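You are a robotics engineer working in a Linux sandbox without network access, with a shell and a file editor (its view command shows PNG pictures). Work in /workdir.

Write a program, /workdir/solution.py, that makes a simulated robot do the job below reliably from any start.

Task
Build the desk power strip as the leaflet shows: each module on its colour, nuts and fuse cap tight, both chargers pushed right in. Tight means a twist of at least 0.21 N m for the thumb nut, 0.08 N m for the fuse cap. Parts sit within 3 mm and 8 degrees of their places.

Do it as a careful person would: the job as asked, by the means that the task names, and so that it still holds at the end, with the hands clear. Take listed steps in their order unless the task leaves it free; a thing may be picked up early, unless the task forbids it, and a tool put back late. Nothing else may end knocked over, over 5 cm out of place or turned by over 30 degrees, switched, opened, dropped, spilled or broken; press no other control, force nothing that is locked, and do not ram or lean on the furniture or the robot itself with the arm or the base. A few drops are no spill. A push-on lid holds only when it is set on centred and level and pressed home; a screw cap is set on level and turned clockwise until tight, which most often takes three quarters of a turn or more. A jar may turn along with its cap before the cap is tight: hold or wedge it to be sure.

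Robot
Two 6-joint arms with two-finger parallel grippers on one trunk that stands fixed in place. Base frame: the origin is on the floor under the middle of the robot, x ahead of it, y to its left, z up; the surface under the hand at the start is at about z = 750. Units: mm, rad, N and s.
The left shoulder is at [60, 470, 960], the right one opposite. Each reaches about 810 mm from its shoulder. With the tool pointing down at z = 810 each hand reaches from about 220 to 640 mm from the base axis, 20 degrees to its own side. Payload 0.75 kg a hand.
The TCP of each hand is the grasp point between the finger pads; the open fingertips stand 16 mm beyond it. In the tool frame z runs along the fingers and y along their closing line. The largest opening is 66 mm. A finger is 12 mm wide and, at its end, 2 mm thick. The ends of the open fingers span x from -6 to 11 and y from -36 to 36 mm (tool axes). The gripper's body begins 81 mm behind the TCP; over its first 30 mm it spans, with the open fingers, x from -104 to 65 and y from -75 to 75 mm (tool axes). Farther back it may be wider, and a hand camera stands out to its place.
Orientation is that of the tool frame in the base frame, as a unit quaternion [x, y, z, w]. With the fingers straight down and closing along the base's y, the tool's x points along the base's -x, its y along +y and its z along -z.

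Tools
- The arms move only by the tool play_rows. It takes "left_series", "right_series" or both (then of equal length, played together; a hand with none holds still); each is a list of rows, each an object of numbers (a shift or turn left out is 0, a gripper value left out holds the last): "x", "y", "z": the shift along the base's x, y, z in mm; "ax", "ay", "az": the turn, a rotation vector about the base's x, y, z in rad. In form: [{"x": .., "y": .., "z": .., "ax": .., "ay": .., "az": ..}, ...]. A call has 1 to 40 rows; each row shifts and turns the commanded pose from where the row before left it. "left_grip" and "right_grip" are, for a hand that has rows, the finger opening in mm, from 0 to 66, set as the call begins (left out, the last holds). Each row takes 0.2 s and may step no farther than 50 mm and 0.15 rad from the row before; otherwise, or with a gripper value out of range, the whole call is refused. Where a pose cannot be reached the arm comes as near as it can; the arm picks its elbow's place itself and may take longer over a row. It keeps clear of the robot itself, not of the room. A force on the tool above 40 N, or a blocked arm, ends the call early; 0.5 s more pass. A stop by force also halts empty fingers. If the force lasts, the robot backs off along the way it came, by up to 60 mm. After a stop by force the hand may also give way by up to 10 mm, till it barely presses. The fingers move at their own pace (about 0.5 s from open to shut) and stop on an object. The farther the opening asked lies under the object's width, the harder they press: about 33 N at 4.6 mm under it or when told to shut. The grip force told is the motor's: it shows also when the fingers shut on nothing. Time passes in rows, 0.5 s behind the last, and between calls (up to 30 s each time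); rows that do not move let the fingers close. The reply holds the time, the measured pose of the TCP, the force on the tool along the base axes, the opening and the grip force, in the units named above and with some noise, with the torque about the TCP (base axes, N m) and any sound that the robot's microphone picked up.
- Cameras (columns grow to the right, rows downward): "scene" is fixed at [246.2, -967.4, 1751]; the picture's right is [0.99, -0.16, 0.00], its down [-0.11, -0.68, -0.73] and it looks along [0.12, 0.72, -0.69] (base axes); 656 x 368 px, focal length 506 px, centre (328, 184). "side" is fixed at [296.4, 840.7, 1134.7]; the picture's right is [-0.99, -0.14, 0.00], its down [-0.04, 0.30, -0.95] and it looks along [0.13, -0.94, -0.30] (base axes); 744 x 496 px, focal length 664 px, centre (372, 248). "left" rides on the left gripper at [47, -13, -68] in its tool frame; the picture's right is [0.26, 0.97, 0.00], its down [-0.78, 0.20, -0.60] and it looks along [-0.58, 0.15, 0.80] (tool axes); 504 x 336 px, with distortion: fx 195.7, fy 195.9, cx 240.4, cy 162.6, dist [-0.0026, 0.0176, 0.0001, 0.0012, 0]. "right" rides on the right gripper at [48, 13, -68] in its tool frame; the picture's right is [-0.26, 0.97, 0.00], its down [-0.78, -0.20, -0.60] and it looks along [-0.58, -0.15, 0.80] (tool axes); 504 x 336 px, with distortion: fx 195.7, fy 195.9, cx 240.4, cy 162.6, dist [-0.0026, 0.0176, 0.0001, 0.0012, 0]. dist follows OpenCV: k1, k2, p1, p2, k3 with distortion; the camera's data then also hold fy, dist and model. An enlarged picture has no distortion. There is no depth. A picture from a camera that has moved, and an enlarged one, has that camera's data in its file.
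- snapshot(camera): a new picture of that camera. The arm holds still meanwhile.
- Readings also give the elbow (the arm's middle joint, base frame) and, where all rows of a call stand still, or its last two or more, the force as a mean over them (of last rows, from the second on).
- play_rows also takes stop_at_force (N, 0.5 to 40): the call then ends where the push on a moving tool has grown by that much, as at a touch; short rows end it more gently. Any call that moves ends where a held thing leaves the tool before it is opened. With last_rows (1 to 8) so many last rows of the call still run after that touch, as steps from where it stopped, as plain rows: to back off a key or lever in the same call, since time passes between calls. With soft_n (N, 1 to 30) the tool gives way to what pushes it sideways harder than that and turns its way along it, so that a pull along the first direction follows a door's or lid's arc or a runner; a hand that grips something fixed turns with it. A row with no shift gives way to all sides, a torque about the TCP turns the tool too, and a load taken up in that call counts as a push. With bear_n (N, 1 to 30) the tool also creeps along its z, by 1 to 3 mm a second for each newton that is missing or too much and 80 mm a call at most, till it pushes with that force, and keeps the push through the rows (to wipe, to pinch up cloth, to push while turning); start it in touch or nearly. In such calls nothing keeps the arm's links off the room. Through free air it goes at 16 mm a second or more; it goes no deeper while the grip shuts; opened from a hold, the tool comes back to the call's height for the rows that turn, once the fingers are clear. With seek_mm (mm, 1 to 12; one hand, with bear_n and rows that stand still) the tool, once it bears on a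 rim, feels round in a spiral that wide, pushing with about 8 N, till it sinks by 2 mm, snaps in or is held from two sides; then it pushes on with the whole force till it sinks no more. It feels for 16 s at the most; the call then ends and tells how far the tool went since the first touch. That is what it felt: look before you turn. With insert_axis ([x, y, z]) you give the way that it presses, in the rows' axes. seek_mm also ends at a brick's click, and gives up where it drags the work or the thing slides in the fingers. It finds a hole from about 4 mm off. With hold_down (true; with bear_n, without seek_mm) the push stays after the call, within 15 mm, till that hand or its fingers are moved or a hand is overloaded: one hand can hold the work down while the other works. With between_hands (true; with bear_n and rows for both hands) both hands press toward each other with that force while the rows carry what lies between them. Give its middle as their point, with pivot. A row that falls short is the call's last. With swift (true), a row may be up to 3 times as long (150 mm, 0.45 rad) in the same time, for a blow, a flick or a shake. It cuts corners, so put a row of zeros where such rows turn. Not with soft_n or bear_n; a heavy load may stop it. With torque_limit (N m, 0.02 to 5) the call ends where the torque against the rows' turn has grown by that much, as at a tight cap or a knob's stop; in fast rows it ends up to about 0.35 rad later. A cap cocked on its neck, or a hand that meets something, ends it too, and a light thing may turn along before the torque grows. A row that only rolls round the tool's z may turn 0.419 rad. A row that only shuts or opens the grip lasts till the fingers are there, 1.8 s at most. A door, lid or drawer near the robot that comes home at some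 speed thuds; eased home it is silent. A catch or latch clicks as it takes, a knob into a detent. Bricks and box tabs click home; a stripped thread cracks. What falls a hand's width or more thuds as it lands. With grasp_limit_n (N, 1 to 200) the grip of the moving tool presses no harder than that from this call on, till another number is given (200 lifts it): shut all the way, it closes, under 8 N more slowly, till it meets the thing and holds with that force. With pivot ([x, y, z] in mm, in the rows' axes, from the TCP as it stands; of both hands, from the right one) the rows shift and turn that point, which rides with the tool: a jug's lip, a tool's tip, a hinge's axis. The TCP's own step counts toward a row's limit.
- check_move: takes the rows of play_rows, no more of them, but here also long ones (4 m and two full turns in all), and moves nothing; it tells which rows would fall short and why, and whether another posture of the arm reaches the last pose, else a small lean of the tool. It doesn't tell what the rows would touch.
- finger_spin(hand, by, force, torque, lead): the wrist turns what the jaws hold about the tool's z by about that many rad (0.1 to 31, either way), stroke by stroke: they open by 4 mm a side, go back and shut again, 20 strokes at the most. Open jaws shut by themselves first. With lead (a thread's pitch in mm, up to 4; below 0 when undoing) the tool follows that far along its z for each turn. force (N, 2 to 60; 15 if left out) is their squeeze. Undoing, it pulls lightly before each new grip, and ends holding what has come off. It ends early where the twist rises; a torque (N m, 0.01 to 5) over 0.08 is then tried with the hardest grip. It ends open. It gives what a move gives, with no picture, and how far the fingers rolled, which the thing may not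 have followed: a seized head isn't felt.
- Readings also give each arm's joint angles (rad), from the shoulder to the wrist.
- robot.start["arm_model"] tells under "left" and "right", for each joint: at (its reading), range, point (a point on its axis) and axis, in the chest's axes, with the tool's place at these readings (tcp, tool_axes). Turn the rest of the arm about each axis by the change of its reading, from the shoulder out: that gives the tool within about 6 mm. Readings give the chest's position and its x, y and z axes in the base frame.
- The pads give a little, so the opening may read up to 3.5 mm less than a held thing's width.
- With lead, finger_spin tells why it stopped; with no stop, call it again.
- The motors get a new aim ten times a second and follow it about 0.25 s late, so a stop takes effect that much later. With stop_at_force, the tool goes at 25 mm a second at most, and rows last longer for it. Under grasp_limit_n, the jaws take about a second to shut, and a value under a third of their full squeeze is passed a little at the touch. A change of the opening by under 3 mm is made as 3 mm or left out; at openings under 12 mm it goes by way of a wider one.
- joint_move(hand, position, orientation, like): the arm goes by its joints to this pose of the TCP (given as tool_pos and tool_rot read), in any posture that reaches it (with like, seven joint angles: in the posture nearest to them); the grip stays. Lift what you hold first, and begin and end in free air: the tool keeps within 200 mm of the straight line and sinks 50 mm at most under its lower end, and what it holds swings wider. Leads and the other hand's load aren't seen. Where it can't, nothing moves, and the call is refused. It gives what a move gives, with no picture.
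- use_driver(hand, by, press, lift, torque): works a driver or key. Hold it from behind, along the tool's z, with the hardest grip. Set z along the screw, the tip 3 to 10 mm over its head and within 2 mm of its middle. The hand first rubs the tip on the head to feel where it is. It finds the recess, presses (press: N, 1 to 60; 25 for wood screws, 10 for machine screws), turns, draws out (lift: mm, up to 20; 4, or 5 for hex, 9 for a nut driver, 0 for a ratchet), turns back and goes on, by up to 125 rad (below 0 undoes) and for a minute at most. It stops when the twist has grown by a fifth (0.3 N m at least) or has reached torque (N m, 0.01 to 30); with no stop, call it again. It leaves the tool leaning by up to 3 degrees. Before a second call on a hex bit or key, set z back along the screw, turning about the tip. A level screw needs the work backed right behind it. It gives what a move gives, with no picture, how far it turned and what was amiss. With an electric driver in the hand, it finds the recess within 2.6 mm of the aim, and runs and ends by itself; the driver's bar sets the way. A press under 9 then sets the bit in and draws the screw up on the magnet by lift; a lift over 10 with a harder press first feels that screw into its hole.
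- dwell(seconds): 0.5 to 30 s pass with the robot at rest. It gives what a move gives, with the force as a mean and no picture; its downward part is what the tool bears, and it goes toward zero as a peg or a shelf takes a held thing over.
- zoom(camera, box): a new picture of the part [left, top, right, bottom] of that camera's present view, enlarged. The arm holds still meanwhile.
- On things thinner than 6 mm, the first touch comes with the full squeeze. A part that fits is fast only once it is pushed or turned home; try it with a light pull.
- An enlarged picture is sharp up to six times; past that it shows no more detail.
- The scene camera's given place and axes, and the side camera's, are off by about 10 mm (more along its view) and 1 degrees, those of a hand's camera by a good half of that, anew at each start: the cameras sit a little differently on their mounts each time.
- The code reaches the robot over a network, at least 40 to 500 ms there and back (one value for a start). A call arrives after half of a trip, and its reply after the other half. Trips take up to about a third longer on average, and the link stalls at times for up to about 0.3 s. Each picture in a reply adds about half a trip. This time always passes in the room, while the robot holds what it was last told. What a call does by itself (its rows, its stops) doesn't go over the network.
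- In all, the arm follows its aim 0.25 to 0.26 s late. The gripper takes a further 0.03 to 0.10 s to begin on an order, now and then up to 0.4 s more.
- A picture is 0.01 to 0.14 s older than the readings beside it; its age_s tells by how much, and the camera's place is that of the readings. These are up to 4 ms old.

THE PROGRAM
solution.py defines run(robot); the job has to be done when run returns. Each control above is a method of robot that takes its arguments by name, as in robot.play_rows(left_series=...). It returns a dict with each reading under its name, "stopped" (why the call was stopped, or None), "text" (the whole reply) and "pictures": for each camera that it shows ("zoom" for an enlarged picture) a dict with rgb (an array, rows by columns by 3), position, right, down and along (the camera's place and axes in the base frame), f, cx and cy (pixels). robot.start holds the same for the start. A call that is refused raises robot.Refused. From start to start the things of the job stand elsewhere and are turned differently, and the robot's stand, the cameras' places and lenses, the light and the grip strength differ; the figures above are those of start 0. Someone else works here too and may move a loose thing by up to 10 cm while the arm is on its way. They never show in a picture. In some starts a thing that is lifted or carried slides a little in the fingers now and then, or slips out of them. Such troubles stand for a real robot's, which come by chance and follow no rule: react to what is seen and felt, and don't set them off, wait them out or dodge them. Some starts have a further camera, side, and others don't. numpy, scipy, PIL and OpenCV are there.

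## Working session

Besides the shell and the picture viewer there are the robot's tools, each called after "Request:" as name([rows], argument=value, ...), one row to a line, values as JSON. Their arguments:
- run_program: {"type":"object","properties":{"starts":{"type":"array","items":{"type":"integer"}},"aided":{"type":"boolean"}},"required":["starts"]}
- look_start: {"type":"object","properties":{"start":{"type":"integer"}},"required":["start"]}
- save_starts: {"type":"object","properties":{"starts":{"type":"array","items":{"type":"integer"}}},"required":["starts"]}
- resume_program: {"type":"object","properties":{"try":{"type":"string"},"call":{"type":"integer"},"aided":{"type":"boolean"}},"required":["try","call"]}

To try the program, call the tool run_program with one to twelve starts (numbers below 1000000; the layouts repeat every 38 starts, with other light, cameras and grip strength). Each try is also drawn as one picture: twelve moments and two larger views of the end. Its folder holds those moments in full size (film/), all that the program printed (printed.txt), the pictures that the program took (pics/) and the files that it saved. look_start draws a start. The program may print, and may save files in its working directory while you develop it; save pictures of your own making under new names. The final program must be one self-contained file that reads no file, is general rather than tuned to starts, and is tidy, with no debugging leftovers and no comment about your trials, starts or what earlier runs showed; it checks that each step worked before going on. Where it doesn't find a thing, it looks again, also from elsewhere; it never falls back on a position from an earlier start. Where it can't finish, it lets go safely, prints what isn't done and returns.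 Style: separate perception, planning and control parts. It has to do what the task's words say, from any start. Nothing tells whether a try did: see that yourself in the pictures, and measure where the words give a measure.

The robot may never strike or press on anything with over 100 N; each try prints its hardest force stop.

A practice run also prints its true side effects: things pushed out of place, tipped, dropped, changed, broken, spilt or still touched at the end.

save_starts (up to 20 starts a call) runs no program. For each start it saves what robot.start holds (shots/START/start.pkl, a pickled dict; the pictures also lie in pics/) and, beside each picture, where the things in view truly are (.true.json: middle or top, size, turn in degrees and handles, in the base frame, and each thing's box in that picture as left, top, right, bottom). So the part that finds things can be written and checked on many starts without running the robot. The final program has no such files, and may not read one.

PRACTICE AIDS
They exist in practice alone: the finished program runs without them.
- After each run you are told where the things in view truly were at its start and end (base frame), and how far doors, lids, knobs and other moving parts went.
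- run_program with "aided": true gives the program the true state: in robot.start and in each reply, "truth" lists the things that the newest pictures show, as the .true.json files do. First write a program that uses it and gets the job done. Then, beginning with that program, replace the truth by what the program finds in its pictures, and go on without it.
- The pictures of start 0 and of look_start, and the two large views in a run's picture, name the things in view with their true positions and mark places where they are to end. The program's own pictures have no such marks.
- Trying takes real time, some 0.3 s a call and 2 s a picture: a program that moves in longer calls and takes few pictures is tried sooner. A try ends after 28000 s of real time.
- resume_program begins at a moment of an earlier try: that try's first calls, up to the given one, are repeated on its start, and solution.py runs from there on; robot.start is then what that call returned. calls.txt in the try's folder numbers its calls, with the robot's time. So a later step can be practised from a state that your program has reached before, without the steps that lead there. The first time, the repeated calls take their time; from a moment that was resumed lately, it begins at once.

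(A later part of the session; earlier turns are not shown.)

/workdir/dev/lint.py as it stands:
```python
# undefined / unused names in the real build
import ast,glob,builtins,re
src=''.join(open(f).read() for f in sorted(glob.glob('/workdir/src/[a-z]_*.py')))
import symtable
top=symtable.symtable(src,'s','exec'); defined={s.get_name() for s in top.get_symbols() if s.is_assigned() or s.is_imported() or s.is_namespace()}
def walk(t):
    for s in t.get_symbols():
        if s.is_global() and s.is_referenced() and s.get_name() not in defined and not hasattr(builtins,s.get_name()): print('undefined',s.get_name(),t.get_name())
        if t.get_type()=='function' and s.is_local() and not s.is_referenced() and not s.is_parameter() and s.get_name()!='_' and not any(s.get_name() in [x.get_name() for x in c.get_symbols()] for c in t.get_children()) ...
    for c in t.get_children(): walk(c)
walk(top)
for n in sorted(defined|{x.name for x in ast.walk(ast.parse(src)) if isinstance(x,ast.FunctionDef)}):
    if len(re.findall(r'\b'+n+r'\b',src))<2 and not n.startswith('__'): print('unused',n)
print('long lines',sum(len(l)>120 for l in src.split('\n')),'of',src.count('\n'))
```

Request:
run_program(starts=[39,49,51,52,54,61,65,73,74,50,43,40])

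```text
start 39: the program ran to its end; ended at 1853 s after 976 calls; force stops 0; side effects: none; picture: runs/032_start39/film.png
truly, at the start (base frame, mm): strip housing middle [543.0, 94.0, 788.0], turned -89.0 degrees; fuse module middle [514.0, 360.0, 780.0], turned -93.0 degrees; switch module middle [410.0, 64.0, 774.0], turned 75.0 degrees; socket module middle [630.0, 464.0, 773.0], turned -62.0 degrees; socket module middle [356.0, 140.0, 773.0], turned 40.0 degrees; charging module middle [599.0, 361.0, 773.0], turned -89.0 degrees; network module middle [489.0, 459.0, 773.0], turned 70.0 degrees; cover frame middle [638.0, 92.0, 762.0], turned -89.0 degrees; fuse middle [522.0, -180.0, 772.0], turned -89.0 degrees; thumb nut middle [437.0, 320.0, 764.0], turned -110.0 degrees; phone charger middle [607.0, -179.0, 785.0], turned -89.0 degrees; thumb nut middle [342.0, -76.0, 764.0], turned 135.0 degrees; phone charger middle [610.0, -302.0, 769.0], turned -95.0 degrees; fuse cap middle [512.0, -267.0, 769.0], turned 4.0 degrees; green parts board middle [508.0, 90.0, 761.0], turned -89.0 degrees
truly, at the end (base frame, mm): strip housing middle [550.0, 94.0, 788.0], turned -89.0 degrees; fuse module middle [549.0, 231.0, 794.0], turned -90.0 degrees; switch module middle [549.0, 175.0, 788.0], turned 91.0 degrees; socket module middle [551.0, 63.0, 787.0], turned -89.0 degrees; socket module middle [550.0, 119.0, 787.0], turned 91.0 degrees; charging module middle [551.0, 7.0, 787.0], turned -89.0 degrees; network module middle [552.0, -49.0, 787.0], turned -89.0 degrees; cover frame middle [551.0, 92.0, 796.0], turned -89.0 degrees; fuse middle [548.0, 231.0, 820.0], turned 127.0 degrees; thumb nut middle [548.0, 286.0, 810.0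], turned -151.0 degrees; phone charger middle [551.0, 63.0, 817.0], turned -89.0 degrees; thumb nut middle [552.0, -104.0, 810.0], turned 64.0 degrees; phone charger middle [550.0, 119.0, 817.0], turned -89.0 degrees; fuse cap middle [549.0, 231.0, 823.0], turned 44.0 degrees; cloth middle [621.0, -635.0, 752.0], its own corners [[491.0, -440.0, 751.0], [540.0, -454.0, 751.0], [845.0, -660.0, 751.0], [831.0, -578.0, 751.0]], 54% lying open
truly, parts that move: spray trigger turns from 0 (shut) to 19 (open) degrees: -0 at the start, -0 to -0 on the way, -0 at the end
The power strip is built.
calls 976 cpu 73

start 49: the program ran to its end; ended at 1268 s after 593 calls; force stops 0; side effects: none; picture: runs/032_start49/film.png
truly, at the start (base frame, mm): strip housing middle [540.0, 27.0, 788.0], turned -91.0 degrees; fuse module middle [522.0, 294.0, 780.0], turned -95.0 degrees; switch module middle [337.0, -70.0, 774.0], turned -26.0 degrees; socket module middle [595.0, 435.0, 771.0], turned 25.0 degrees; socket module middle [458.0, 89.0, 773.0], turned -113.0 degrees; charging module middle [648.0, 282.0, 773.0], turned -24.0 degrees; network module middle [517.0, 415.0, 773.0], turned -139.0 degrees; cover frame middle [635.0, 21.0, 762.0], turned -91.0 degrees; fuse middle [508.0, -246.0, 772.0], turned -91.0 degrees; thumb nut middle [409.0, 215.0, 764.0], turned -25.0 degrees; phone charger middle [593.0, -248.0, 785.0], turned -91.0 degrees; thumb nut middle [440.0, -89.0, 764.0], turned -3.0 degrees; phone charger middle [591.0, -323.0, 785.0], turned -91.0 degrees; fuse cap middle [472.0, -313.0, 769.0], turned 36.0 degrees; cloth middle [621.0, -686.0, 752.0], its own corners [[490.0, -490.0, 751.0], [540.0, -504.0, 751.0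], [844.0, -711.0, 751.0], [831.0, -628.0, 751.0]], 54% lying open; green parts board middle [505.0, 24.0, 761.0], turned -91.0 degrees
truly, at the end (base frame, mm): strip housing middle [542.0, 28.0, 788.0], turned -91.0 degrees; fuse module middle [545.0, 164.0, 794.0], turned -91.0 degrees; switch module middle [544.0, 108.0, 788.0], turned -91.0 degrees; socket module middle [542.0, -4.0, 787.0], turned 89.0 degrees; socket module middle [543.0, 52.0, 787.0], turned -91.0 degrees; charging module middle [541.0, -60.0, 787.0], turned -91.0 degrees; network module middle [540.0, -116.0, 787.0], turned 89.0 degrees; cover frame middle [543.0, 25.0, 796.0], turned -91.0 degrees; fuse middle [511.0, -246.0, 772.0], turned -91.0 degrees; thumb nut middle [545.0, 219.0, 810.0], turned -77.0 degrees; phone charger middle [595.0, -248.0, 785.0], turned -91.0 degrees; thumb nut middle [553.0, -175.0, 815.0], turned -167.0 degrees; phone charger middle [594.0, -323.0, 785.0], turned -91.0 degrees; fuse cap middle [477.0, -315.0, 769.0], turned -50.0 degrees; cloth middle [621.0, -686.0, 752.0], its own corners [[490.0, -490.0, 751.0], [540.0, -504.0, 751.0], [844.0, -711.0, 751.0], [831.0, -628.0, 751.0]], 54% lying open
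truly, parts that move: spray trigger turns from 0 (shut) to 19 (open) degrees: -0 at the start, -0 to -0 on the way, -0 at the end
Trying again: the fuse module is not where it was.
Trying again: the fingers missed the nut.
Trying again: the nut is not to be seen on its thread.
Trying again: the nut does not sit right.
Trying again: the nut is not to be found.
Trying again: the nut is not to be found.
Trying again: the nut is not to be found.
Giving up: the nut could not be fitted.
Not done: fuse, cap, charger, charger, nut.
calls 593 cpu 97

start 51: the program ran to its end; ended at 2038 s after 966 calls; force stops 0; side effects: none; picture: runs/032_start51/film.png
truly, at the start (base frame, mm): strip housing middle [545.0, 43.0, 788.0], turned -90.0 degrees; fuse module middle [496.0, 370.0, 780.0], turned -79.0 degrees; switch module middle [352.0, -15.0, 774.0], turned -93.0 degrees; socket module middle [669.0, 388.0, 773.0], turned 49.0 degrees; socket module middle [397.0, 132.0, 773.0], turned 4.0 degrees; charging module middle [605.0, 309.0, 773.0], turned -90.0 degrees; network module middle [558.0, 445.0, 772.0], turned -66.0 degrees; cover frame middle [640.0, 39.0, 762.0], turned -90.0 degrees; fuse middle [521.0, -231.0, 772.0], turned -90.0 degrees; thumb nut middle [409.0, 277.0, 764.0], turned -38.0 degrees; phone charger middle [606.0, -231.0, 785.0], turned -90.0 degrees; thumb nut middle [397.0, -114.0, 764.0], turned -7.0 degrees; phone charger middle [563.0, -377.0, 766.0], turned -90.0 degrees; fuse cap middle [499.0, -318.0, 769.0], turned 110.0 degrees; green parts board middle [510.0, 39.0, 761.0], turned -90.0 degrees
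truly, at the end (base frame, mm): strip housing middle [546.0, 44.0, 788.0], turned -89.0 degrees; fuse module middle [545.0, 181.0, 794.0], turned -89.0 degrees; switch module middle [545.0, 124.0, 788.0], turned -89.0 degrees; socket module middle [547.0, 12.0, 787.0], turned 91.0 degrees; socket module middle [546.0, 68.0, 787.0], turned -89.0 degrees; charging module middle [548.0, -44.0, 787.0], turned 91.0 degrees; network module middle [548.0, -100.0, 787.0], turned 91.0 degrees; cover frame middle [547.0, 40.0, 796.0], turned -89.0 degrees; fuse middle [544.0, 180.0, 820.0], turned 1.0 degrees; thumb nut middle [544.0, 235.0, 810.0], turned 121.0 degrees; phone charger middle [548.0, 12.0, 818.0], turned -89.0 degrees; thumb nut middle [549.0, -155.0, 810.0], turned -81.0 degrees; phone charger middle [547.0, 68.0, 818.0], turned 91.0 degrees; fuse cap middle [545.0, 181.0, 823.0], turned -13.0 degrees; cloth middle [621.0, -685.0, 752.0], its own corners [[491.0, -490.0, 751.0], [540.0, -504.0, 751.0], [845.0, -710.0, 751.0], [831.0, -628.0, 751.0]], 54% lying open
truly, parts that move: spray trigger turns from 0 (shut) to 19 (open) degrees: -0 at the start, -0 to -0 on the way, -0 at the end
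Trying again: the nut has left the left hand.
Trying again: the nut is not to be found.
Trying again: the nut is not to be found.
Trying again: the nut is not to be found.
Trying again: the right hand missed the nut.
Trying again: the charger does not go into its seat.
The power strip is built.
calls 966 cpu 104

start 52: the program ran to its end; ended at 598 s after 380 calls; force stops 0; side effects: none; picture: runs/032_start52/film.png
truly, at the start (base frame, mm): strip housing middle [544.0, 51.0, 788.0], turned -89.0 degrees; fuse module middle [473.0, 328.0, 780.0], turned -142.0 degrees; switch module middle [360.0, -70.0, 774.0], turned 26.0 degrees; socket module middle [672.0, 352.0, 773.0], turned 95.0 degrees; socket module middle [379.0, 146.0, 773.0], turned -91.0 degrees; charging module middle [548.0, 327.0, 773.0], turned 63.0 degrees; network module middle [518.0, 416.0, 773.0], turned -98.0 degrees; cover frame middle [639.0, 48.0, 762.0], turned -89.0 degrees; fuse middle [523.0, -223.0, 772.0], turned -89.0 degrees; thumb nut middle [443.0, 266.0, 764.0], turned -69.0 degrees; phone charger middle [608.0, -222.0, 785.0], turned -89.0 degrees; thumb nut middle [428.0, -101.0, 764.0], turned -141.0 degrees; phone charger middle [617.0, -341.0, 769.0], turned -66.0 degrees; fuse cap middle [542.0, -303.0, 769.0], turned -61.0 degrees; green parts board middle [509.0, 47.0, 761.0], turned -89.0 degrees
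truly, at the end (base frame, mm): strip housing middle [545.0, 50.0, 788.0], turned -89.0 degrees; fuse module middle [543.0, 187.0, 794.0], turned -89.0 degrees; switch module middle [543.0, 131.0, 788.0], turned 91.0 degrees; socket module middle [545.0, 19.0, 787.0], turned 91.0 degrees; socket module middle [545.0, 74.0, 787.0], turned 91.0 degrees; charging module middle [546.0, -37.0, 787.0], turned -89.0 degrees; network module middle [547.0, -93.0, 787.0], turned 91.0 degrees; cover frame middle [656.0, 43.0, 762.0], turned -89.0 degrees; fuse middle [523.0, -223.0, 772.0], turned -89.0 degrees; thumb nut middle [444.0, 266.0, 764.0], turned -69.0 degrees; phone charger middle [608.0, -222.0, 785.0], turned -89.0 degrees; thumb nut middle [428.0, -102.0, 764.0], turned -141.0 degrees; phone charger middle [617.0, -341.0, 769.0], turned -65.0 degrees; fuse cap middle [545.0, -301.0, 769.0], turned 28.0 degrees; cloth middle [621.0, -686.0, 752.0], its own corners [[490.0, -490.0, 751.0], [540.0, -504.0, 751.0], [844.0, -711.0, 751.0], [831.0, -628.0, 751.0]], 54% lying open
truly, parts that move: spray trigger turns from 0 (shut) to 19 (open) degrees: -0 at the start, -0 to -0 on the way, -0 at the end
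Trying again: the cover does not go into its seat.
Trying again: the cover does not go into its seat.
Trying again: the hands find no way to take the cover to its seat.
Trying again: the hands find no way to take the cover to its seat.
Trying again: the hands find no way to take the cover to its seat.
Trying again: the hands find no way to take the cover to its seat.
Giving up: the cover could not be fitted.
Not done: nut, nut, fuse, cap, charger, charger, cover.
calls 380 cpu 48

start 54: the program ran to its end; ended at 2086 s after 1010 calls; force stops 0; side effects: none; picture: runs/032_start54/film.png
truly, at the start (base frame, mm): strip housing middle [579.0, 105.0, 788.0], turned -90.0 degrees; fuse module middle [486.0, 430.0, 780.0], turned -164.0 degrees; switch module middle [419.0, 8.0, 774.0], turned 70.0 degrees; socket module middle [620.0, 463.0, 773.0], turned 48.0 degrees; socket module middle [421.0, 142.0, 773.0], turned -50.0 degrees; charging module middle [636.0, 372.0, 773.0], turned -90.0 degrees; network module middle [551.0, 452.0, 773.0], turned -86.0 degrees; cover frame middle [674.0, 103.0, 762.0], turned -90.0 degrees; fuse middle [556.0, -168.0, 772.0], turned -90.0 degrees; thumb nut middle [428.0, 349.0, 764.0], turned -124.0 degrees; phone charger middle [643.0, -203.0, 777.0], turned 90.0 degrees; thumb nut middle [393.0, -82.0, 764.0], turned 98.0 degrees; phone charger middle [642.0, -244.0, 785.0], turned -90.0 degrees; fuse cap middle [546.0, -276.0, 769.0], turned -168.0 degrees; green parts board middle [544.0, 102.0, 761.0], turned -90.0 degrees
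truly, at the end (base frame, mm): strip housing middle [583.0, 106.0, 788.0], turned -89.0 degrees; fuse module middle [581.0, 243.0, 794.0], turned 91.0 degrees; switch module middle [582.0, 187.0, 788.0], turned 91.0 degrees; socket module middle [584.0, 75.0, 787.0], turned 91.0 degrees; socket module middle [583.0, 131.0, 787.0], turned 91.0 degrees; charging module middle [585.0, 19.0, 787.0], turned 91.0 degrees; network module middle [586.0, -37.0, 787.0], turned 91.0 degrees; cover frame middle [584.0, 104.0, 796.0], turned -89.0 degrees; fuse middle [581.0, 243.0, 820.0], turned -83.0 degrees; thumb nut middle [587.0, -92.0, 810.0], turned 116.0 degrees; phone charger middle [647.0, -206.0, 774.0], turned 91.0 degrees; thumb nut middle [580.0, 298.0, 810.0], turned 78.0 degrees; phone charger middle [583.0, 75.0, 817.0], turned 91.0 degrees; fuse cap middle [581.0, 243.0, 823.0], turned 156.0 degrees; cloth middle [671.0, -636.0, 752.0], its own corners [[540.0, -440.0, 751.0], [590.0, -454.0, 751.0], [894.0, -661.0, 751.0], [881.0, -578.0, 751.0]], 54% lying open
truly, parts that move: spray trigger turns from 0 (shut) to 19 (open) degrees: -0 at the start, -0 to -0 on the way, -0 at the end
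Trying again: the nut is not where it was.
Trying again: the left hand missed the fuse.
Trying again: the hands find no way to take the charger to its seat.
Trying again: the hands find no way to take the charger to its seat.
Trying again: the hands find no way to take the charger to its seat.
Trying again: the hands find no way to take the charger to its seat.
Trying again: the hands find no way to take the charger to its seat.
Trying again: the hands find no way to take the charger to its seat.
Giving up: the charger could not be fitted.
Not done: charger.
calls 1010 cpu 102

start 61: the program ran to its end; ended at 1761 s after 818 calls; force stops 1, the hardest at 40 N; side effects: none; picture: runs/032_start61/film.png
truly, at the start (base frame, mm): strip housing middle [539.0, 48.0, 788.0], turned -90.0 degrees; fuse module middle [502.0, 322.0, 780.0], turned 3.0 degrees; switch module middle [340.0, -66.0, 774.0], turned 64.0 degrees; socket module middle [576.0, 436.0, 773.0], turned -21.0 degrees; socket module middle [366.0, 171.0, 773.0], turned 31.0 degrees; charging module middle [652.0, 327.0, 773.0], turned -169.0 degrees; network module middle [459.0, 450.0, 772.0], turned 138.0 degrees; cover frame middle [634.0, 45.0, 762.0], turned -90.0 degrees; fuse middle [515.0, -226.0, 772.0], turned -90.0 degrees; thumb nut middle [370.0, 271.0, 764.0], turned 81.0 degrees; phone charger middle [600.0, -225.0, 785.0], turned -90.0 degrees; thumb nut middle [425.0, -100.0, 764.0], turned -30.0 degrees; phone charger middle [575.0, -375.0, 763.0], turned 58.0 degrees; fuse cap middle [473.0, -350.0, 769.0], turned 68.0 degrees; green parts board middle [504.0, 44.0, 761.0], turned -90.0 degrees
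truly, at the end (base frame, mm): strip housing middle [543.0, 48.0, 788.0], turned -90.0 degrees; fuse module middle [543.0, 185.0, 794.0], turned -90.0 degrees; switch module middle [543.0, 129.0, 788.0], turned 90.0 degrees; socket module middle [544.0, 17.0, 787.0], turned -90.0 degrees; socket module middle [543.0, 73.0, 787.0], turned 90.0 degrees; charging module middle [544.0, -39.0, 787.0], turned 90.0 degrees; network module middle [544.0, -95.0, 787.0], turned 90.0 degrees; cover frame middle [544.0, 44.0, 796.0], turned -90.0 degrees; fuse middle [542.0, 184.0, 820.0], turned 99.0 degrees; thumb nut middle [542.0, 240.0, 810.0], turned 25.0 degrees; phone charger middle [544.0, 17.0, 817.0], turned -90.0 degrees; thumb nut middle [544.0, -150.0, 810.0], turned -87.0 degrees; phone charger middle [544.0, 73.0, 817.0], turned 90.0 degrees; fuse cap middle [543.0, 185.0, 823.0], turned 49.0 degrees; cloth middle [621.0, -686.0, 752.0], its own corners [[490.0, -490.0, 751.0], [540.0, -504.0, 751.0], [844.0, -711.0, 751.0], [831.0, -628.0, 751.0]], 54% lying open
truly, parts that move: spray trigger turns from 0 (shut) to 19 (open) degrees: -0 at the start, -0 to -0 on the way, -0 at the end
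Trying again: the housing is not where it was.
The power strip is built.
calls 818 cpu 67

start 65: the program ran to its end; ended at 1817 s after 927 calls; force stops 0; side effects: none; picture: runs/032_start65/film.png
truly, at the start (base frame, mm): strip housing middle [533.0, -104.0, 788.0], turned -91.0 degrees; fuse module middle [458.0, 172.0, 780.0], turned 163.0 degrees; switch module middle [365.0, -169.0, 774.0], turned 5.0 degrees; socket module middle [663.0, 228.0, 773.0], turned -76.0 degrees; socket module middle [402.0, -65.0, 773.0], turned -123.0 degrees; charging module middle [598.0, 161.0, 773.0], turned -91.0 degrees; network module middle [514.0, 243.0, 773.0], turned -87.0 degrees; cover frame middle [628.0, -110.0, 762.0], turned -91.0 degrees; fuse middle [503.0, -377.0, 772.0], turned -91.0 degrees; thumb nut middle [362.0, 47.0, 764.0], turned -31.0 degrees; phone charger middle [588.0, -379.0, 785.0], turned -91.0 degrees; thumb nut middle [357.0, -253.0, 764.0], turned -180.0 degrees; phone charger middle [544.0, -512.0, 768.0], turned -91.0 degrees; fuse cap middle [458.0, -483.0, 769.0], turned 54.0 degrees; green parts board middle [498.0, -107.0, 761.0], turned -91.0 degrees
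truly, at the end (base frame, mm): strip housing middle [534.0, -103.0, 788.0], turned -89.0 degrees; fuse module middle [533.0, 33.0, 794.0], turned 90.0 degrees; switch module middle [533.0, -23.0, 788.0], turned 91.0 degrees; socket module middle [534.0, -79.0, 787.0], turned 91.0 degrees; socket module middle [534.0, -135.0, 787.0], turned -90.0 degrees; charging module middle [535.0, -191.0, 787.0], turned -89.0 degrees; network module middle [535.0, -247.0, 787.0], turned -89.0 degrees; cover frame middle [535.0, -108.0, 796.0], turned -89.0 degrees; fuse middle [533.0, 32.0, 820.0], turned 172.0 degrees; thumb nut middle [536.0, -301.0, 810.0], turned -131.0 degrees; phone charger middle [533.0, -79.0, 817.0], turned -90.0 degrees; thumb nut middle [532.0, 88.0, 810.0], turned -177.0 degrees; phone charger middle [535.0, -135.0, 818.0], turned 90.0 degrees; fuse cap middle [533.0, 33.0, 823.0], turned 61.0 degrees; paper ball middle [630.0, 711.0, 766.0], turned -90.0 degrees
truly, parts that move: spray trigger turns from 0 (shut) to 19 (open) degrees: -0 at the start, -0 to -0 on the way, -0 at the end
The power strip is built.
calls 927 cpu 64

start 73: the program ran to its end; ended at 1720 s after 883 calls; force stops 0; side effects: none; picture: runs/032_start73/film.png
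truly, at the start (base frame, mm): strip housing middle [540.0, 44.0, 788.0], turned -90.0 degrees; fuse module middle [491.0, 347.0, 780.0], turned 92.0 degrees; switch module middle [345.0, -20.0, 774.0], turned 8.0 degrees; socket module middle [627.0, 448.0, 772.0], turned 30.0 degrees; socket module middle [435.0, 130.0, 773.0], turned -94.0 degrees; charging module middle [637.0, 307.0, 773.0], turned -61.0 degrees; network module middle [470.0, 434.0, 773.0], turned 91.0 degrees; cover frame middle [635.0, 40.0, 762.0], turned -90.0 degrees; fuse middle [515.0, -230.0, 772.0], turned -90.0 degrees; thumb nut middle [391.0, 191.0, 764.0], turned -105.0 degrees; phone charger middle [555.0, -216.0, 769.0], turned 23.0 degrees; thumb nut middle [416.0, -109.0, 764.0], turned -33.0 degrees; phone charger middle [600.0, -305.0, 785.0], turned -90.0 degrees; fuse cap middle [478.0, -341.0, 769.0], turned 47.0 degrees; green parts board middle [505.0, 40.0, 761.0], turned -90.0 degrees
truly, at the end (base frame, mm): strip housing middle [545.0, 44.0, 788.0], turned -90.0 degrees; fuse module middle [546.0, 180.0, 794.0], turned 90.0 degrees; switch module middle [545.0, 124.0, 788.0], turned 90.0 degrees; socket module middle [545.0, 13.0, 787.0], turned -90.0 degrees; socket module middle [545.0, 68.0, 787.0], turned -90.0 degrees; charging module middle [544.0, -44.0, 787.0], turned -90.0 degrees; network module middle [544.0, -100.0, 787.0], turned -90.0 degrees; cover frame middle [546.0, 40.0, 796.0], turned -90.0 degrees; fuse middle [545.0, 180.0, 820.0], turned -25.0 degrees; thumb nut middle [546.0, 235.0, 810.0], turned -154.0 degrees; phone charger middle [546.0, 68.0, 817.0], turned 90.0 degrees; thumb nut middle [544.0, -155.0, 810.0], turned -85.0 degrees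; phone charger middle [546.0, 13.0, 817.0], turned -90.0 degrees; fuse cap middle [546.0, 180.0, 823.0], turned -13.0 degrees; cloth middle [621.0, -685.0, 752.0], its own corners [[491.0, -490.0, 751.0], [540.0, -504.0, 751.0], [845.0, -710.0, 751.0], [831.0, -628.0, 751.0]], 54% lying open
truly, parts that move: spray trigger turns from 0 (shut) to 19 (open) degrees: -0 at the start, -0 to -0 on the way, -0 at the end
Trying again: the cover has left the left hand.
The power strip is built.
calls 883 cpu 92

start 74: the program ran to its end; ended at 1590 s after 769 calls; force stops 0; side effects: none; picture: runs/032_start74/film.png
truly, at the start (base frame, mm): strip housing middle [540.0, 54.0, 788.0], turned -90.0 degrees; fuse module middle [532.0, 359.0, 780.0], turned 155.0 degrees; switch module middle [424.0, -57.0, 774.0], turned -154.0 degrees; socket module middle [550.0, 433.0, 773.0], turned -80.0 degrees; socket module middle [402.0, 148.0, 773.0], turned 97.0 degrees; charging module middle [664.0, 340.0, 773.0], turned -64.0 degrees; network module middle [459.0, 416.0, 773.0], turned 97.0 degrees; cover frame middle [635.0, 51.0, 762.0], turned -90.0 degrees; fuse middle [516.0, -220.0, 772.0], turned -90.0 degrees; thumb nut middle [428.0, 290.0, 764.0], turned 132.0 degrees; phone charger middle [601.0, -219.0, 785.0], turned -90.0 degrees; thumb nut middle [359.0, -125.0, 764.0], turned -78.0 degrees; phone charger middle [578.0, -332.0, 769.0], turned -90.0 degrees; fuse cap middle [510.0, -409.0, 763.0], turned 131.0 degrees; green parts board middle [505.0, 50.0, 761.0], turned -90.0 degrees
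truly, at the end (base frame, mm): strip housing middle [544.0, 55.0, 788.0], turned -90.0 degrees; fuse module middle [544.0, 192.0, 794.0], turned 90.0 degrees; switch module middle [544.0, 136.0, 788.0], turned -90.0 degrees; socket module middle [544.0, 24.0, 787.0], turned -90.0 degrees; socket module middle [544.0, 80.0, 787.0], turned -90.0 degrees; charging module middle [544.0, -32.0, 787.0], turned 90.0 degrees; network module middle [544.0, -88.0, 787.0], turned -90.0 degrees; cover frame middle [545.0, 53.0, 796.0], turned -90.0 degrees; fuse middle [544.0, 192.0, 820.0], turned 88.0 degrees; thumb nut middle [544.0, 247.0, 810.0], turned 83.0 degrees; phone charger middle [545.0, 24.0, 817.0], turned -90.0 degrees; thumb nut middle [543.0, -143.0, 810.0], turned -131.0 degrees; phone charger middle [544.0, 80.0, 817.0], turned -90.0 degrees; fuse cap middle [544.0, 192.0, 823.0], turned -167.0 degrees; cloth middle [621.0, -686.0, 752.0], its own corners [[490.0, -490.0, 751.0], [540.0, -504.0, 751.0], [844.0, -711.0, 751.0], [831.0, -628.0, 751.0]], 54% lying open
truly, parts that move: spray trigger turns from 0 (shut) to 19 (open) degrees: -0 at the start, -0 to -0 on the way, -0 at the end
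The power strip is built.
calls 769 cpu 61

start 50: the program ran to its end; ended at 953 s after 475 calls; force stops 0; side effects: none; picture: runs/032_start50/film.png
truly, at the start (base frame, mm): strip housing middle [444.0, 45.0, 788.0], turned -91.0 degrees; fuse module middle [436.0, 318.0, 780.0], turned -45.0 degrees; switch module middle [256.0, -2.0, 774.0], turned -40.0 degrees; socket module middle [493.0, 408.0, 773.0], turned 141.0 degrees; socket module middle [248.0, 130.0, 773.0], turned 123.0 degrees; charging module middle [526.0, 305.0, 773.0], turned 43.0 degrees; network module middle [419.0, 448.0, 772.0], turned -20.0 degrees; cover frame middle [538.0, 39.0, 762.0], turned -91.0 degrees; fuse middle [412.0, -228.0, 772.0], turned -91.0 degrees; thumb nut middle [263.0, 203.0, 764.0], turned 119.0 degrees; phone charger middle [497.0, -230.0, 785.0], turned -91.0 degrees; thumb nut middle [384.0, -24.0, 764.0], turned -91.0 degrees; phone charger middle [495.0, -305.0, 785.0], turned -91.0 degrees; fuse cap middle [409.0, -320.0, 769.0], turned 129.0 degrees; green parts board middle [408.0, 42.0, 761.0], turned -91.0 degrees; leaflet middle [744.0, 99.0, 883.0], turned -88.0 degrees
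truly, at the end (base frame, mm): strip housing middle [444.0, 46.0, 788.0], turned -91.0 degrees; fuse module middle [447.0, 183.0, 794.0], turned -91.0 degrees; switch module middle [446.0, 127.0, 788.0], turned -91.0 degrees; socket module middle [445.0, 71.0, 787.0], turned 89.0 degrees; socket module middle [444.0, 15.0, 787.0], turned -91.0 degrees; charging module middle [443.0, -41.0, 787.0], turned 89.0 degrees; network module middle [442.0, -97.0, 787.0], turned -91.0 degrees; cover frame middle [445.0, 43.0, 796.0], turned -91.0 degrees; fuse middle [413.0, -227.0, 772.0], turned -91.0 degrees; thumb nut middle [447.0, 238.0, 810.0], turned 89.0 degrees; phone charger middle [498.0, -229.0, 785.0], turned -91.0 degrees; thumb nut middle [385.0, 7.0, 769.0], turned 144.0 degrees; phone charger middle [496.0, -304.0, 785.0], turned -91.0 degrees; fuse cap middle [412.0, -317.0, 769.0], turned 62.0 degrees; cloth middle [521.0, -686.0, 752.0], its own corners [[390.0, -490.0, 751.0], [440.0, -504.0, 751.0], [744.0, -711.0, 751.0], [731.0, -628.0, 751.0]], 54% lying open
truly, parts that move: spray trigger turns from 0 (shut) to 19 (open) degrees: -0 at the start, -0 to -0 on the way, -0 at the end
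Trying again: the nut has left the right hand.
Trying again: the nut is not where it was.
Trying again: the nut is not where it was.
Trying again: the nut is not where it was.
Trying again: the nut is not where it was.
Trying again: the nut is not where it was.
Giving up: the nut could not be fitted.
Not done: fuse, cap, charger, charger, nut.
calls 475 cpu 56

start 43: the program ran to its end; ended at 1817 s after 797 calls; force stops 0; side effects: none; picture: runs/032_start43/film.png
truly, at the start (base frame, mm): strip housing middle [392.0, -76.0, 788.0], turned -90.0 degrees; fuse module middle [394.0, 197.0, 780.0], turned -169.0 degrees; switch module middle [256.0, -160.0, 774.0], turned -39.0 degrees; socket module middle [486.0, 295.0, 773.0], turned -123.0 degrees; socket module middle [328.0, -7.0, 773.0], turned 6.0 degrees; charging module middle [534.0, 227.0, 772.0], turned 82.0 degrees; network module middle [391.0, 279.0, 773.0], turned 88.0 degrees; cover frame middle [487.0, -80.0, 762.0], turned -90.0 degrees; fuse middle [366.0, -349.0, 772.0], turned -90.0 degrees; thumb nut middle [258.0, 102.0, 764.0], turned 151.0 degrees; phone charger middle [451.0, -350.0, 785.0], turned -90.0 degrees; thumb nut middle [252.0, -267.0, 764.0], turned -98.0 degrees; phone charger middle [523.0, -447.0, 769.0], turned -14.0 degrees; fuse cap middle [412.0, -473.0, 768.0], turned 141.0 degrees; green parts board middle [357.0, -79.0, 761.0], turned -90.0 degrees; leaflet middle [692.0, -54.0, 883.0], turned -99.0 degrees
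truly, at the end (base frame, mm): strip housing middle [395.0, -75.0, 788.0], turned -91.0 degrees; fuse module middle [397.0, 62.0, 794.0], turned 89.0 degrees; switch module middle [397.0, 5.0, 788.0], turned -91.0 degrees; socket module middle [396.0, -50.0, 787.0], turned -91.0 degrees; socket module middle [395.0, -106.0, 787.0], turned -91.0 degrees; charging module middle [394.0, -163.0, 787.0], turned 89.0 degrees; network module middle [393.0, -219.0, 787.0], turned -91.0 degrees; cover frame middle [396.0, -79.0, 796.0], turned -91.0 degrees; thumb nut middle [398.0, 116.0, 810.0], turned 102.0 degrees; phone charger middle [395.0, -106.0, 817.0], turned -91.0 degrees; thumb nut middle [392.0, -274.0, 810.0], turned 175.0 degrees; phone charger middle [396.0, -50.0, 818.0], turned -91.0 degrees; fuse cap middle [397.0, 62.0, 823.0], turned 169.0 degrees; paper ball middle [480.0, 711.0, 766.0], turned -90.0 degrees; spray head middle [716.0, -386.0, 884.0], turned -71.0 degrees; spray trigger middle [726.0, -415.0, 960.0], turned to -0.0 degrees (shut 0.0, open 19.0)
truly, parts that move: spray trigger turns from 0 (shut) to 19 (open) degrees: -0 at the start, -0 to -0 on the way, -0 at the end
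Trying again: the nut is not where it was.
The power strip is built.
calls 797 cpu 66

start 40: the program ran to its end; ended at 1549 s after 819 calls; force stops 0; side effects: none; picture: runs/032_start40/film.png
truly, at the start (base frame, mm): strip housing middle [449.0, -75.0, 788.0], turned -89.0 degrees; fuse module middle [437.0, 188.0, 780.0], turned -14.0 degrees; switch module middle [293.0, -126.0, 774.0], turned -163.0 degrees; socket module middle [482.0, 287.0, 773.0], turned -5.0 degrees; socket module middle [326.0, 70.0, 773.0], turned -81.0 degrees; charging module middle [561.0, 200.0, 773.0], turned -180.0 degrees; network module middle [420.0, 271.0, 773.0], turned -85.0 degrees; cover frame middle [544.0, -77.0, 762.0], turned -89.0 degrees; fuse middle [427.0, -349.0, 772.0], turned -89.0 degrees; thumb nut middle [386.0, 118.0, 764.0], turned -149.0 degrees; phone charger middle [465.0, -364.0, 769.0], turned -23.0 degrees; thumb nut middle [314.0, -203.0, 764.0], turned 175.0 degrees; phone charger middle [516.0, -465.0, 769.0], turned -86.0 degrees; fuse cap middle [428.0, -503.0, 763.0], turned -93.0 degrees; green parts board middle [414.0, -79.0, 761.0], turned -89.0 degrees; leaflet middle [740.0, -66.0, 883.0], turned -80.0 degrees
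truly, at the end (base frame, mm): strip housing middle [450.0, -74.0, 788.0], turned -90.0 degrees; fuse module middle [450.0, 62.0, 794.0], turned -90.0 degrees; switch module middle [450.0, 6.0, 788.0], turned 90.0 degrees; socket module middle [451.0, -106.0, 787.0], turned -90.0 degrees; socket module middle [450.0, -50.0, 787.0], turned -90.0 degrees; charging module middle [451.0, -162.0, 787.0], turned 90.0 degrees; network module middle [451.0, -218.0, 787.0], turned 90.0 degrees; cover frame middle [451.0, -79.0, 796.0], turned -90.0 degrees; fuse middle [449.0, 62.0, 820.0], turned 151.0 degrees; thumb nut middle [450.0, 117.0, 810.0], turned 158.0 degrees; phone charger middle [451.0, -106.0, 817.0], turned 90.0 degrees; thumb nut middle [451.0, -273.0, 810.0], turned 78.0 degrees; phone charger middle [451.0, -50.0, 817.0], turned -90.0 degrees; fuse cap middle [450.0, 62.0, 823.0], turned -137.0 degrees; spray head middle [766.0, -386.0, 884.0], turned -71.0 degrees; spray trigger middle [776.0, -415.0, 960.0], turned to -0.0 degrees (shut 0.0, open 19.0)
truly, parts that move: spray trigger turns from 0 (shut) to 19 (open) degrees: -0 at the start, -0 to -0 on the way, -0 at the end
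Trying again: the charger is not where it was.
The power strip is built.
calls 819 cpu 67
```

```bash
cd /workdir
awk '$1>=425 && $1<=530' runs/032_start49/dev.txt | grep -v "sight_strip stud" | cut -c1-150 | head -90
```

```text
425   sight_strip strip l d [-0.1 -0.2  0.6 -0.1 -0.2 -0.4] sup 0.64 173
425   sight_fitted nut l d [-0.5 -0.6  0.3] sup 0.70 140
427   arrive [ 1.3  0.4  0.7 -0.2 -0.5 -0.2]
428   shut left 28 26.1 33.2
430   turned 5.40 z 53.6 tool off [ 1.   1.7 -0.1 -0.2 -0.1 -0. ] open 26.1 twist 0.06
435   arrive [-0.2 -0.3  0.1  0.  -0.   0.2]
436   shut left 28 26.4 32.6
438   turned 5.40 z 52.5 tool off [ 1.7  1.9 -0.2  0.  -0.   0. ] open 26.4 twist 0.10
443   arrive [ 1.1 -0.  -0.   0.  -0.3  0.3]
444   shut left 28 26.7 33.0
446   turned 5.39 z 51.5 tool off [ 2.8  2.  -1.1 -0.1 -0.  -0. ] open 26.4 twist 0.04
451   arrive [-0.2  0.5  0.8  0.2  0.   0.2]
452   shut left 28 27.1 33.0
454   turned 5.41 z 50.4 tool off [ 1.1  2.1  1.   0.3  0.1 -0. ] open 27.1 twist 0.07
459   sight_strip strip l d [ 0.   0.6 -0.4 -0.1 -0.1  0.1] sup 0.67 154
459   sight_fitted nut l d [ 0.1 -0.1  1.1] sup 0.88 140
461   arrive [ 1.2  0.9 -0.2 -0.1 -0.1  0.3]
462   shut left 28 26.7 33.0
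464   turned 5.40 z 49.3 tool off [ 2.2  1.4 -0.6 -0.9 -0.2 -0. ] open 25.7 twist 0.07
470   arrive [-0.1  0.6 -0.3  0.   0.3  0. ]
471   shut left 28 25.4 33.2
473   turned 5.41 z 48.2 tool off [-2.6  1.3  0.6  0.4 -0.   0. ] open 25.1 twist 0.07
478   arrive [0.2 1.5 0.7 0.1 0.2 0.2]
479   shut left 28 25.1 33.2
481   turned 5.39 z 47.2 tool off [-0.3  1.4  0.6  0.1  0.5 -0. ] open 25.1 twist 0.16
486   sight_strip strip l d [-0.   1.1  1.   0.  -0.2  0.2] sup 0.68 163
486   sight_fitted nut l d [-0.7 -0.5 -0.2] sup 0.84 141
488   arrive [ 1.3  0.2  1.8 -0.1 -0.3 -0. ]
489   shut left 28 25.4 33.4
490   STOP left stopped in row 3 (left hand): the torque grew by the amount asked; the commanded pose is now the measured one []
490   turned 0.11 z 47.2 tool off [ 0.4 -0.2  1.1 -0.3 -0.1 -0. ] open 25.4 twist -0.11
496   arrive [ 0.5 -0.6  1.5 -0.2 -0.1 -0. ]
497   shut left 28 25.1 33.1
508   cinch True [0.26, 0.25, 0.26, 0.33, 0.36, 0.36, 0.37, 0.47, 0.38, 0.54, 0.49] 25.4 33.1
517   sight_strip strip l d [-0.4  0.9  0.1  0.1 -0.  -0.2] sup 0.77 223
517   sight_fitted nut l d [-1.1 -0.4 -0.2] sup 0.73 161
517   side nut 22 [-194.6   -1.    46.7]
517 INSPECT nut
524   inspect nut True score 0.45 [202.  58.  53.] tilt 154
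524   inspect nut False score 0.00 [188.  18.  65.] tilt 90
524 SEARCH nut
528   found 1 of 1 [('nut', 0.72, [155, 75, 16], 55)]
528 INSPECT nut
```

```bash
cd /workdir; grep -n -E "PRINT|PLAN nut|SCREW|INSPECT|SEARCH|found|CONFIRM" runs/032_start49/dev.txt | sed -n '8,40p' | cut -c1-150; awk '$1>=300 && $1<=400' runs/032_start49/dev.txt | grep -v -E "sight_strip" | cut -c1-140 | head -60
```

```text
242:305 PLAN nut 13.0 [113 -63  50] seat:r0/w28
276:326 SCREW nut right lean 0 5.4 rad
285:348 PRINT Trying again: the fingers missed the nut.
286:354 SCREW nut right lean 0 5.4 rad
290:363 PRINT Trying again: the nut is not to be seen on its thread.
291:367 CONFIRM nut
299:375 PRINT Trying again: the nut does not sit right.
302:384 PLAN nut 13.0 [-189 -101    8] pick:l0/w28 seat:l0/w28
308:396 PLAN nut 13.0 [-187  -99   50] seat:l0/w28
342:416 SCREW nut left lean 0 5.4 rad
381:517 INSPECT nut
384:524 SEARCH nut
385:528   found 1 of 1 [('nut', 0.72, [155, 75, 16], 55)]
386:528 INSPECT nut
389:532 PRINT Trying again: the nut is not to be found.
390:534 INSPECT nut
393:538 SEARCH nut
394:542   found 0 of 1 []
395:560   found 0 of 1 []
396:560 PRINT Trying again: the nut is not to be found.
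397:562 INSPECT nut
400:566 SEARCH nut
401:570   found 0 of 1 []
402:588   found 0 of 1 []
403:588 PRINT Trying again: the nut is not to be found.
404:590 PRINT Giving up: the nut could not be fitted.
405:593 PRINT Not done: fuse, cap, charger, charger, nut.
301   arrive [ 0.2  0.1 -0.7 -0.3  0.1 -0.2]
302   shut right 28 26.7 33.0
305   sight_load nut r d [-0.2  0.1 -0.1 -0.3  0.   0. ] sup 0.85 123
305 PLAN nut 13.0 [113 -63  50] seat:r0/w28
308   witness [-166.  122.  113.]
310   sight_load nut r+l d [ 0.2  0.  -0.5 -0.  -0.1 -0. ] sup 0.77 215
310   go 0.0 at [-2.2  2.8 99.9] [ 0.3 -0.1  0.2] off 3.5 Fz -0.6
311   go 80.0 at [ 0.4 -1.7 77.6] [-0.3 -0.2  0. ] off 1.8 Fz 3.7
313   sight_load nut r+l d [ 0.   0.  -0.2 -0.1  0.1  0. ] sup 0.79 209
313   go 0.0 at [ 0.7 -1.2 77.7] [-0.4 -0.3  0.2] off 1.4 Fz 3.7
314   go 73.0 at [ 0.5  0.1 73.3] [-0.3 -0.2  0.3] off 0.5 Fz 2.7
316   sight_load nut r+l d [-0.2 -0.1  0.3 -0.8  0.3  0. ] sup 0.83 208
316   go 0.0 at [ 0.4 -0.5 73.3] [-0.5 -1.   0.2] off 0.7 Fz 2.7
317   go 68.0 at [ 0.5 -0.6 62. ] [-0.4 -0.1 -0.3] off 0.8 Fz -4.2
318   go 62.0 at [ 0.7  0.6 62.3] [ 0.2  0.  -0.1] off 0.9 Fz -4.1
319   go 56.0 at [ 0.2 -0.  56.8] [0.3 0.2 0.2] off 0.2 Fz 3.1
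320   go 52.2 at [ 0.6 -0.  55.1] [0.2 0.  0.2] off 0.6 Fz 3.2
322   sight_load nut r+l d [ 0.4  0.1 -0.4  0.1 -0.8 -0. ] sup 0.82 195
322   go 0.0 at [ 0.3  0.4 54.5] [ 1.   0.3 -0. ] off 0.5 Fz 3.2
326   sight_fitted nut r d [-0.2 -0.2  0.6] sup 0.89 140
326 SCREW nut right lean 0 5.4 rad
332   hold [-109.4    3.1   49.7] lean 16 [-1.4, 1.8, 13.2]
335   sight_fitted nut r d [-0.5  0.1 -0. ] sup 0.84 140
338   arrive [ 0.5 -0.5 -2.  -0.1 -0.  -0. ]
339   shut right 28 27.1 32.5
341   turned 5.42 z 53.6 tool off [ 6.6 -1.9 10.1  0.9 -0.7 -0. ] open 27.1 twist -0.00
347   arrive [ 0.2 -0.7  1.7 -0.   0.2 -0. ]
348   shut right 28 18.2 32.8
348 PRINT Trying again: the fingers missed the nut.
354 SCREW nut right lean 0 5.4 rad
360   hold [-111.6    1.1   49.6] lean 16 [2.4, -1.9, 13.8]
363   sight_fitted nut r d [ 4.   0.1 15.8] sup 0.33 139
363 PRINT Trying again: the nut is not to be seen on its thread.
367 CONFIRM nut
371   sight_fitted nut r d [-0.  -0.5 -0.8] sup 0.31 144
373   sight_fitted nut r d [ 0.2 -0.1 -0.3] sup 0.31 147
375   sight_fitted nut r d [ 0.3 -0.2  1.3] sup 0.29 144
375   side nut 45 False
375 PRINT Trying again: the nut does not sit right.
377 RELOCATE_LONG housing
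384   find_long strip l+r d [-0.9 -0.   0.4 -0.  -0.  -0.2] sup 0.67 582
384 PLAN nut 13.0 [-189 -101    8] pick:l0/w28 seat:l0/w28
388   sight_loose nut l d [-0.5  0.1  1.5  0.1 -0.2  0. ] sup 0.90 140
390   sight_loose nut l d [ 0.  -0.1  0.  -0.   0.1 -0. ] sup 0.91 140
392   arrive [-1.4  0.5 -1.2  0.3  0.2 -0.2]
393   shut left 28 25.1 33.0
396   sight_load nut l d [ 2.  -2.  -0.4 -0.4 -0.2 -0.1] sup 0.88 109
396 PLAN nut 13.0 [-187  -99   50] seat:l0/w28
398   witness [-200.  -63.  109.]
400   sight_load nut l+r d [ 0.2 -0.1 -0.5  0.   0.1 -0. ] sup 0.81 193
400   go 0.0 at [ -0.2   3.  100.9] [-0.2 -0.1 -0.1] off 3.0 Fz -1.7
```

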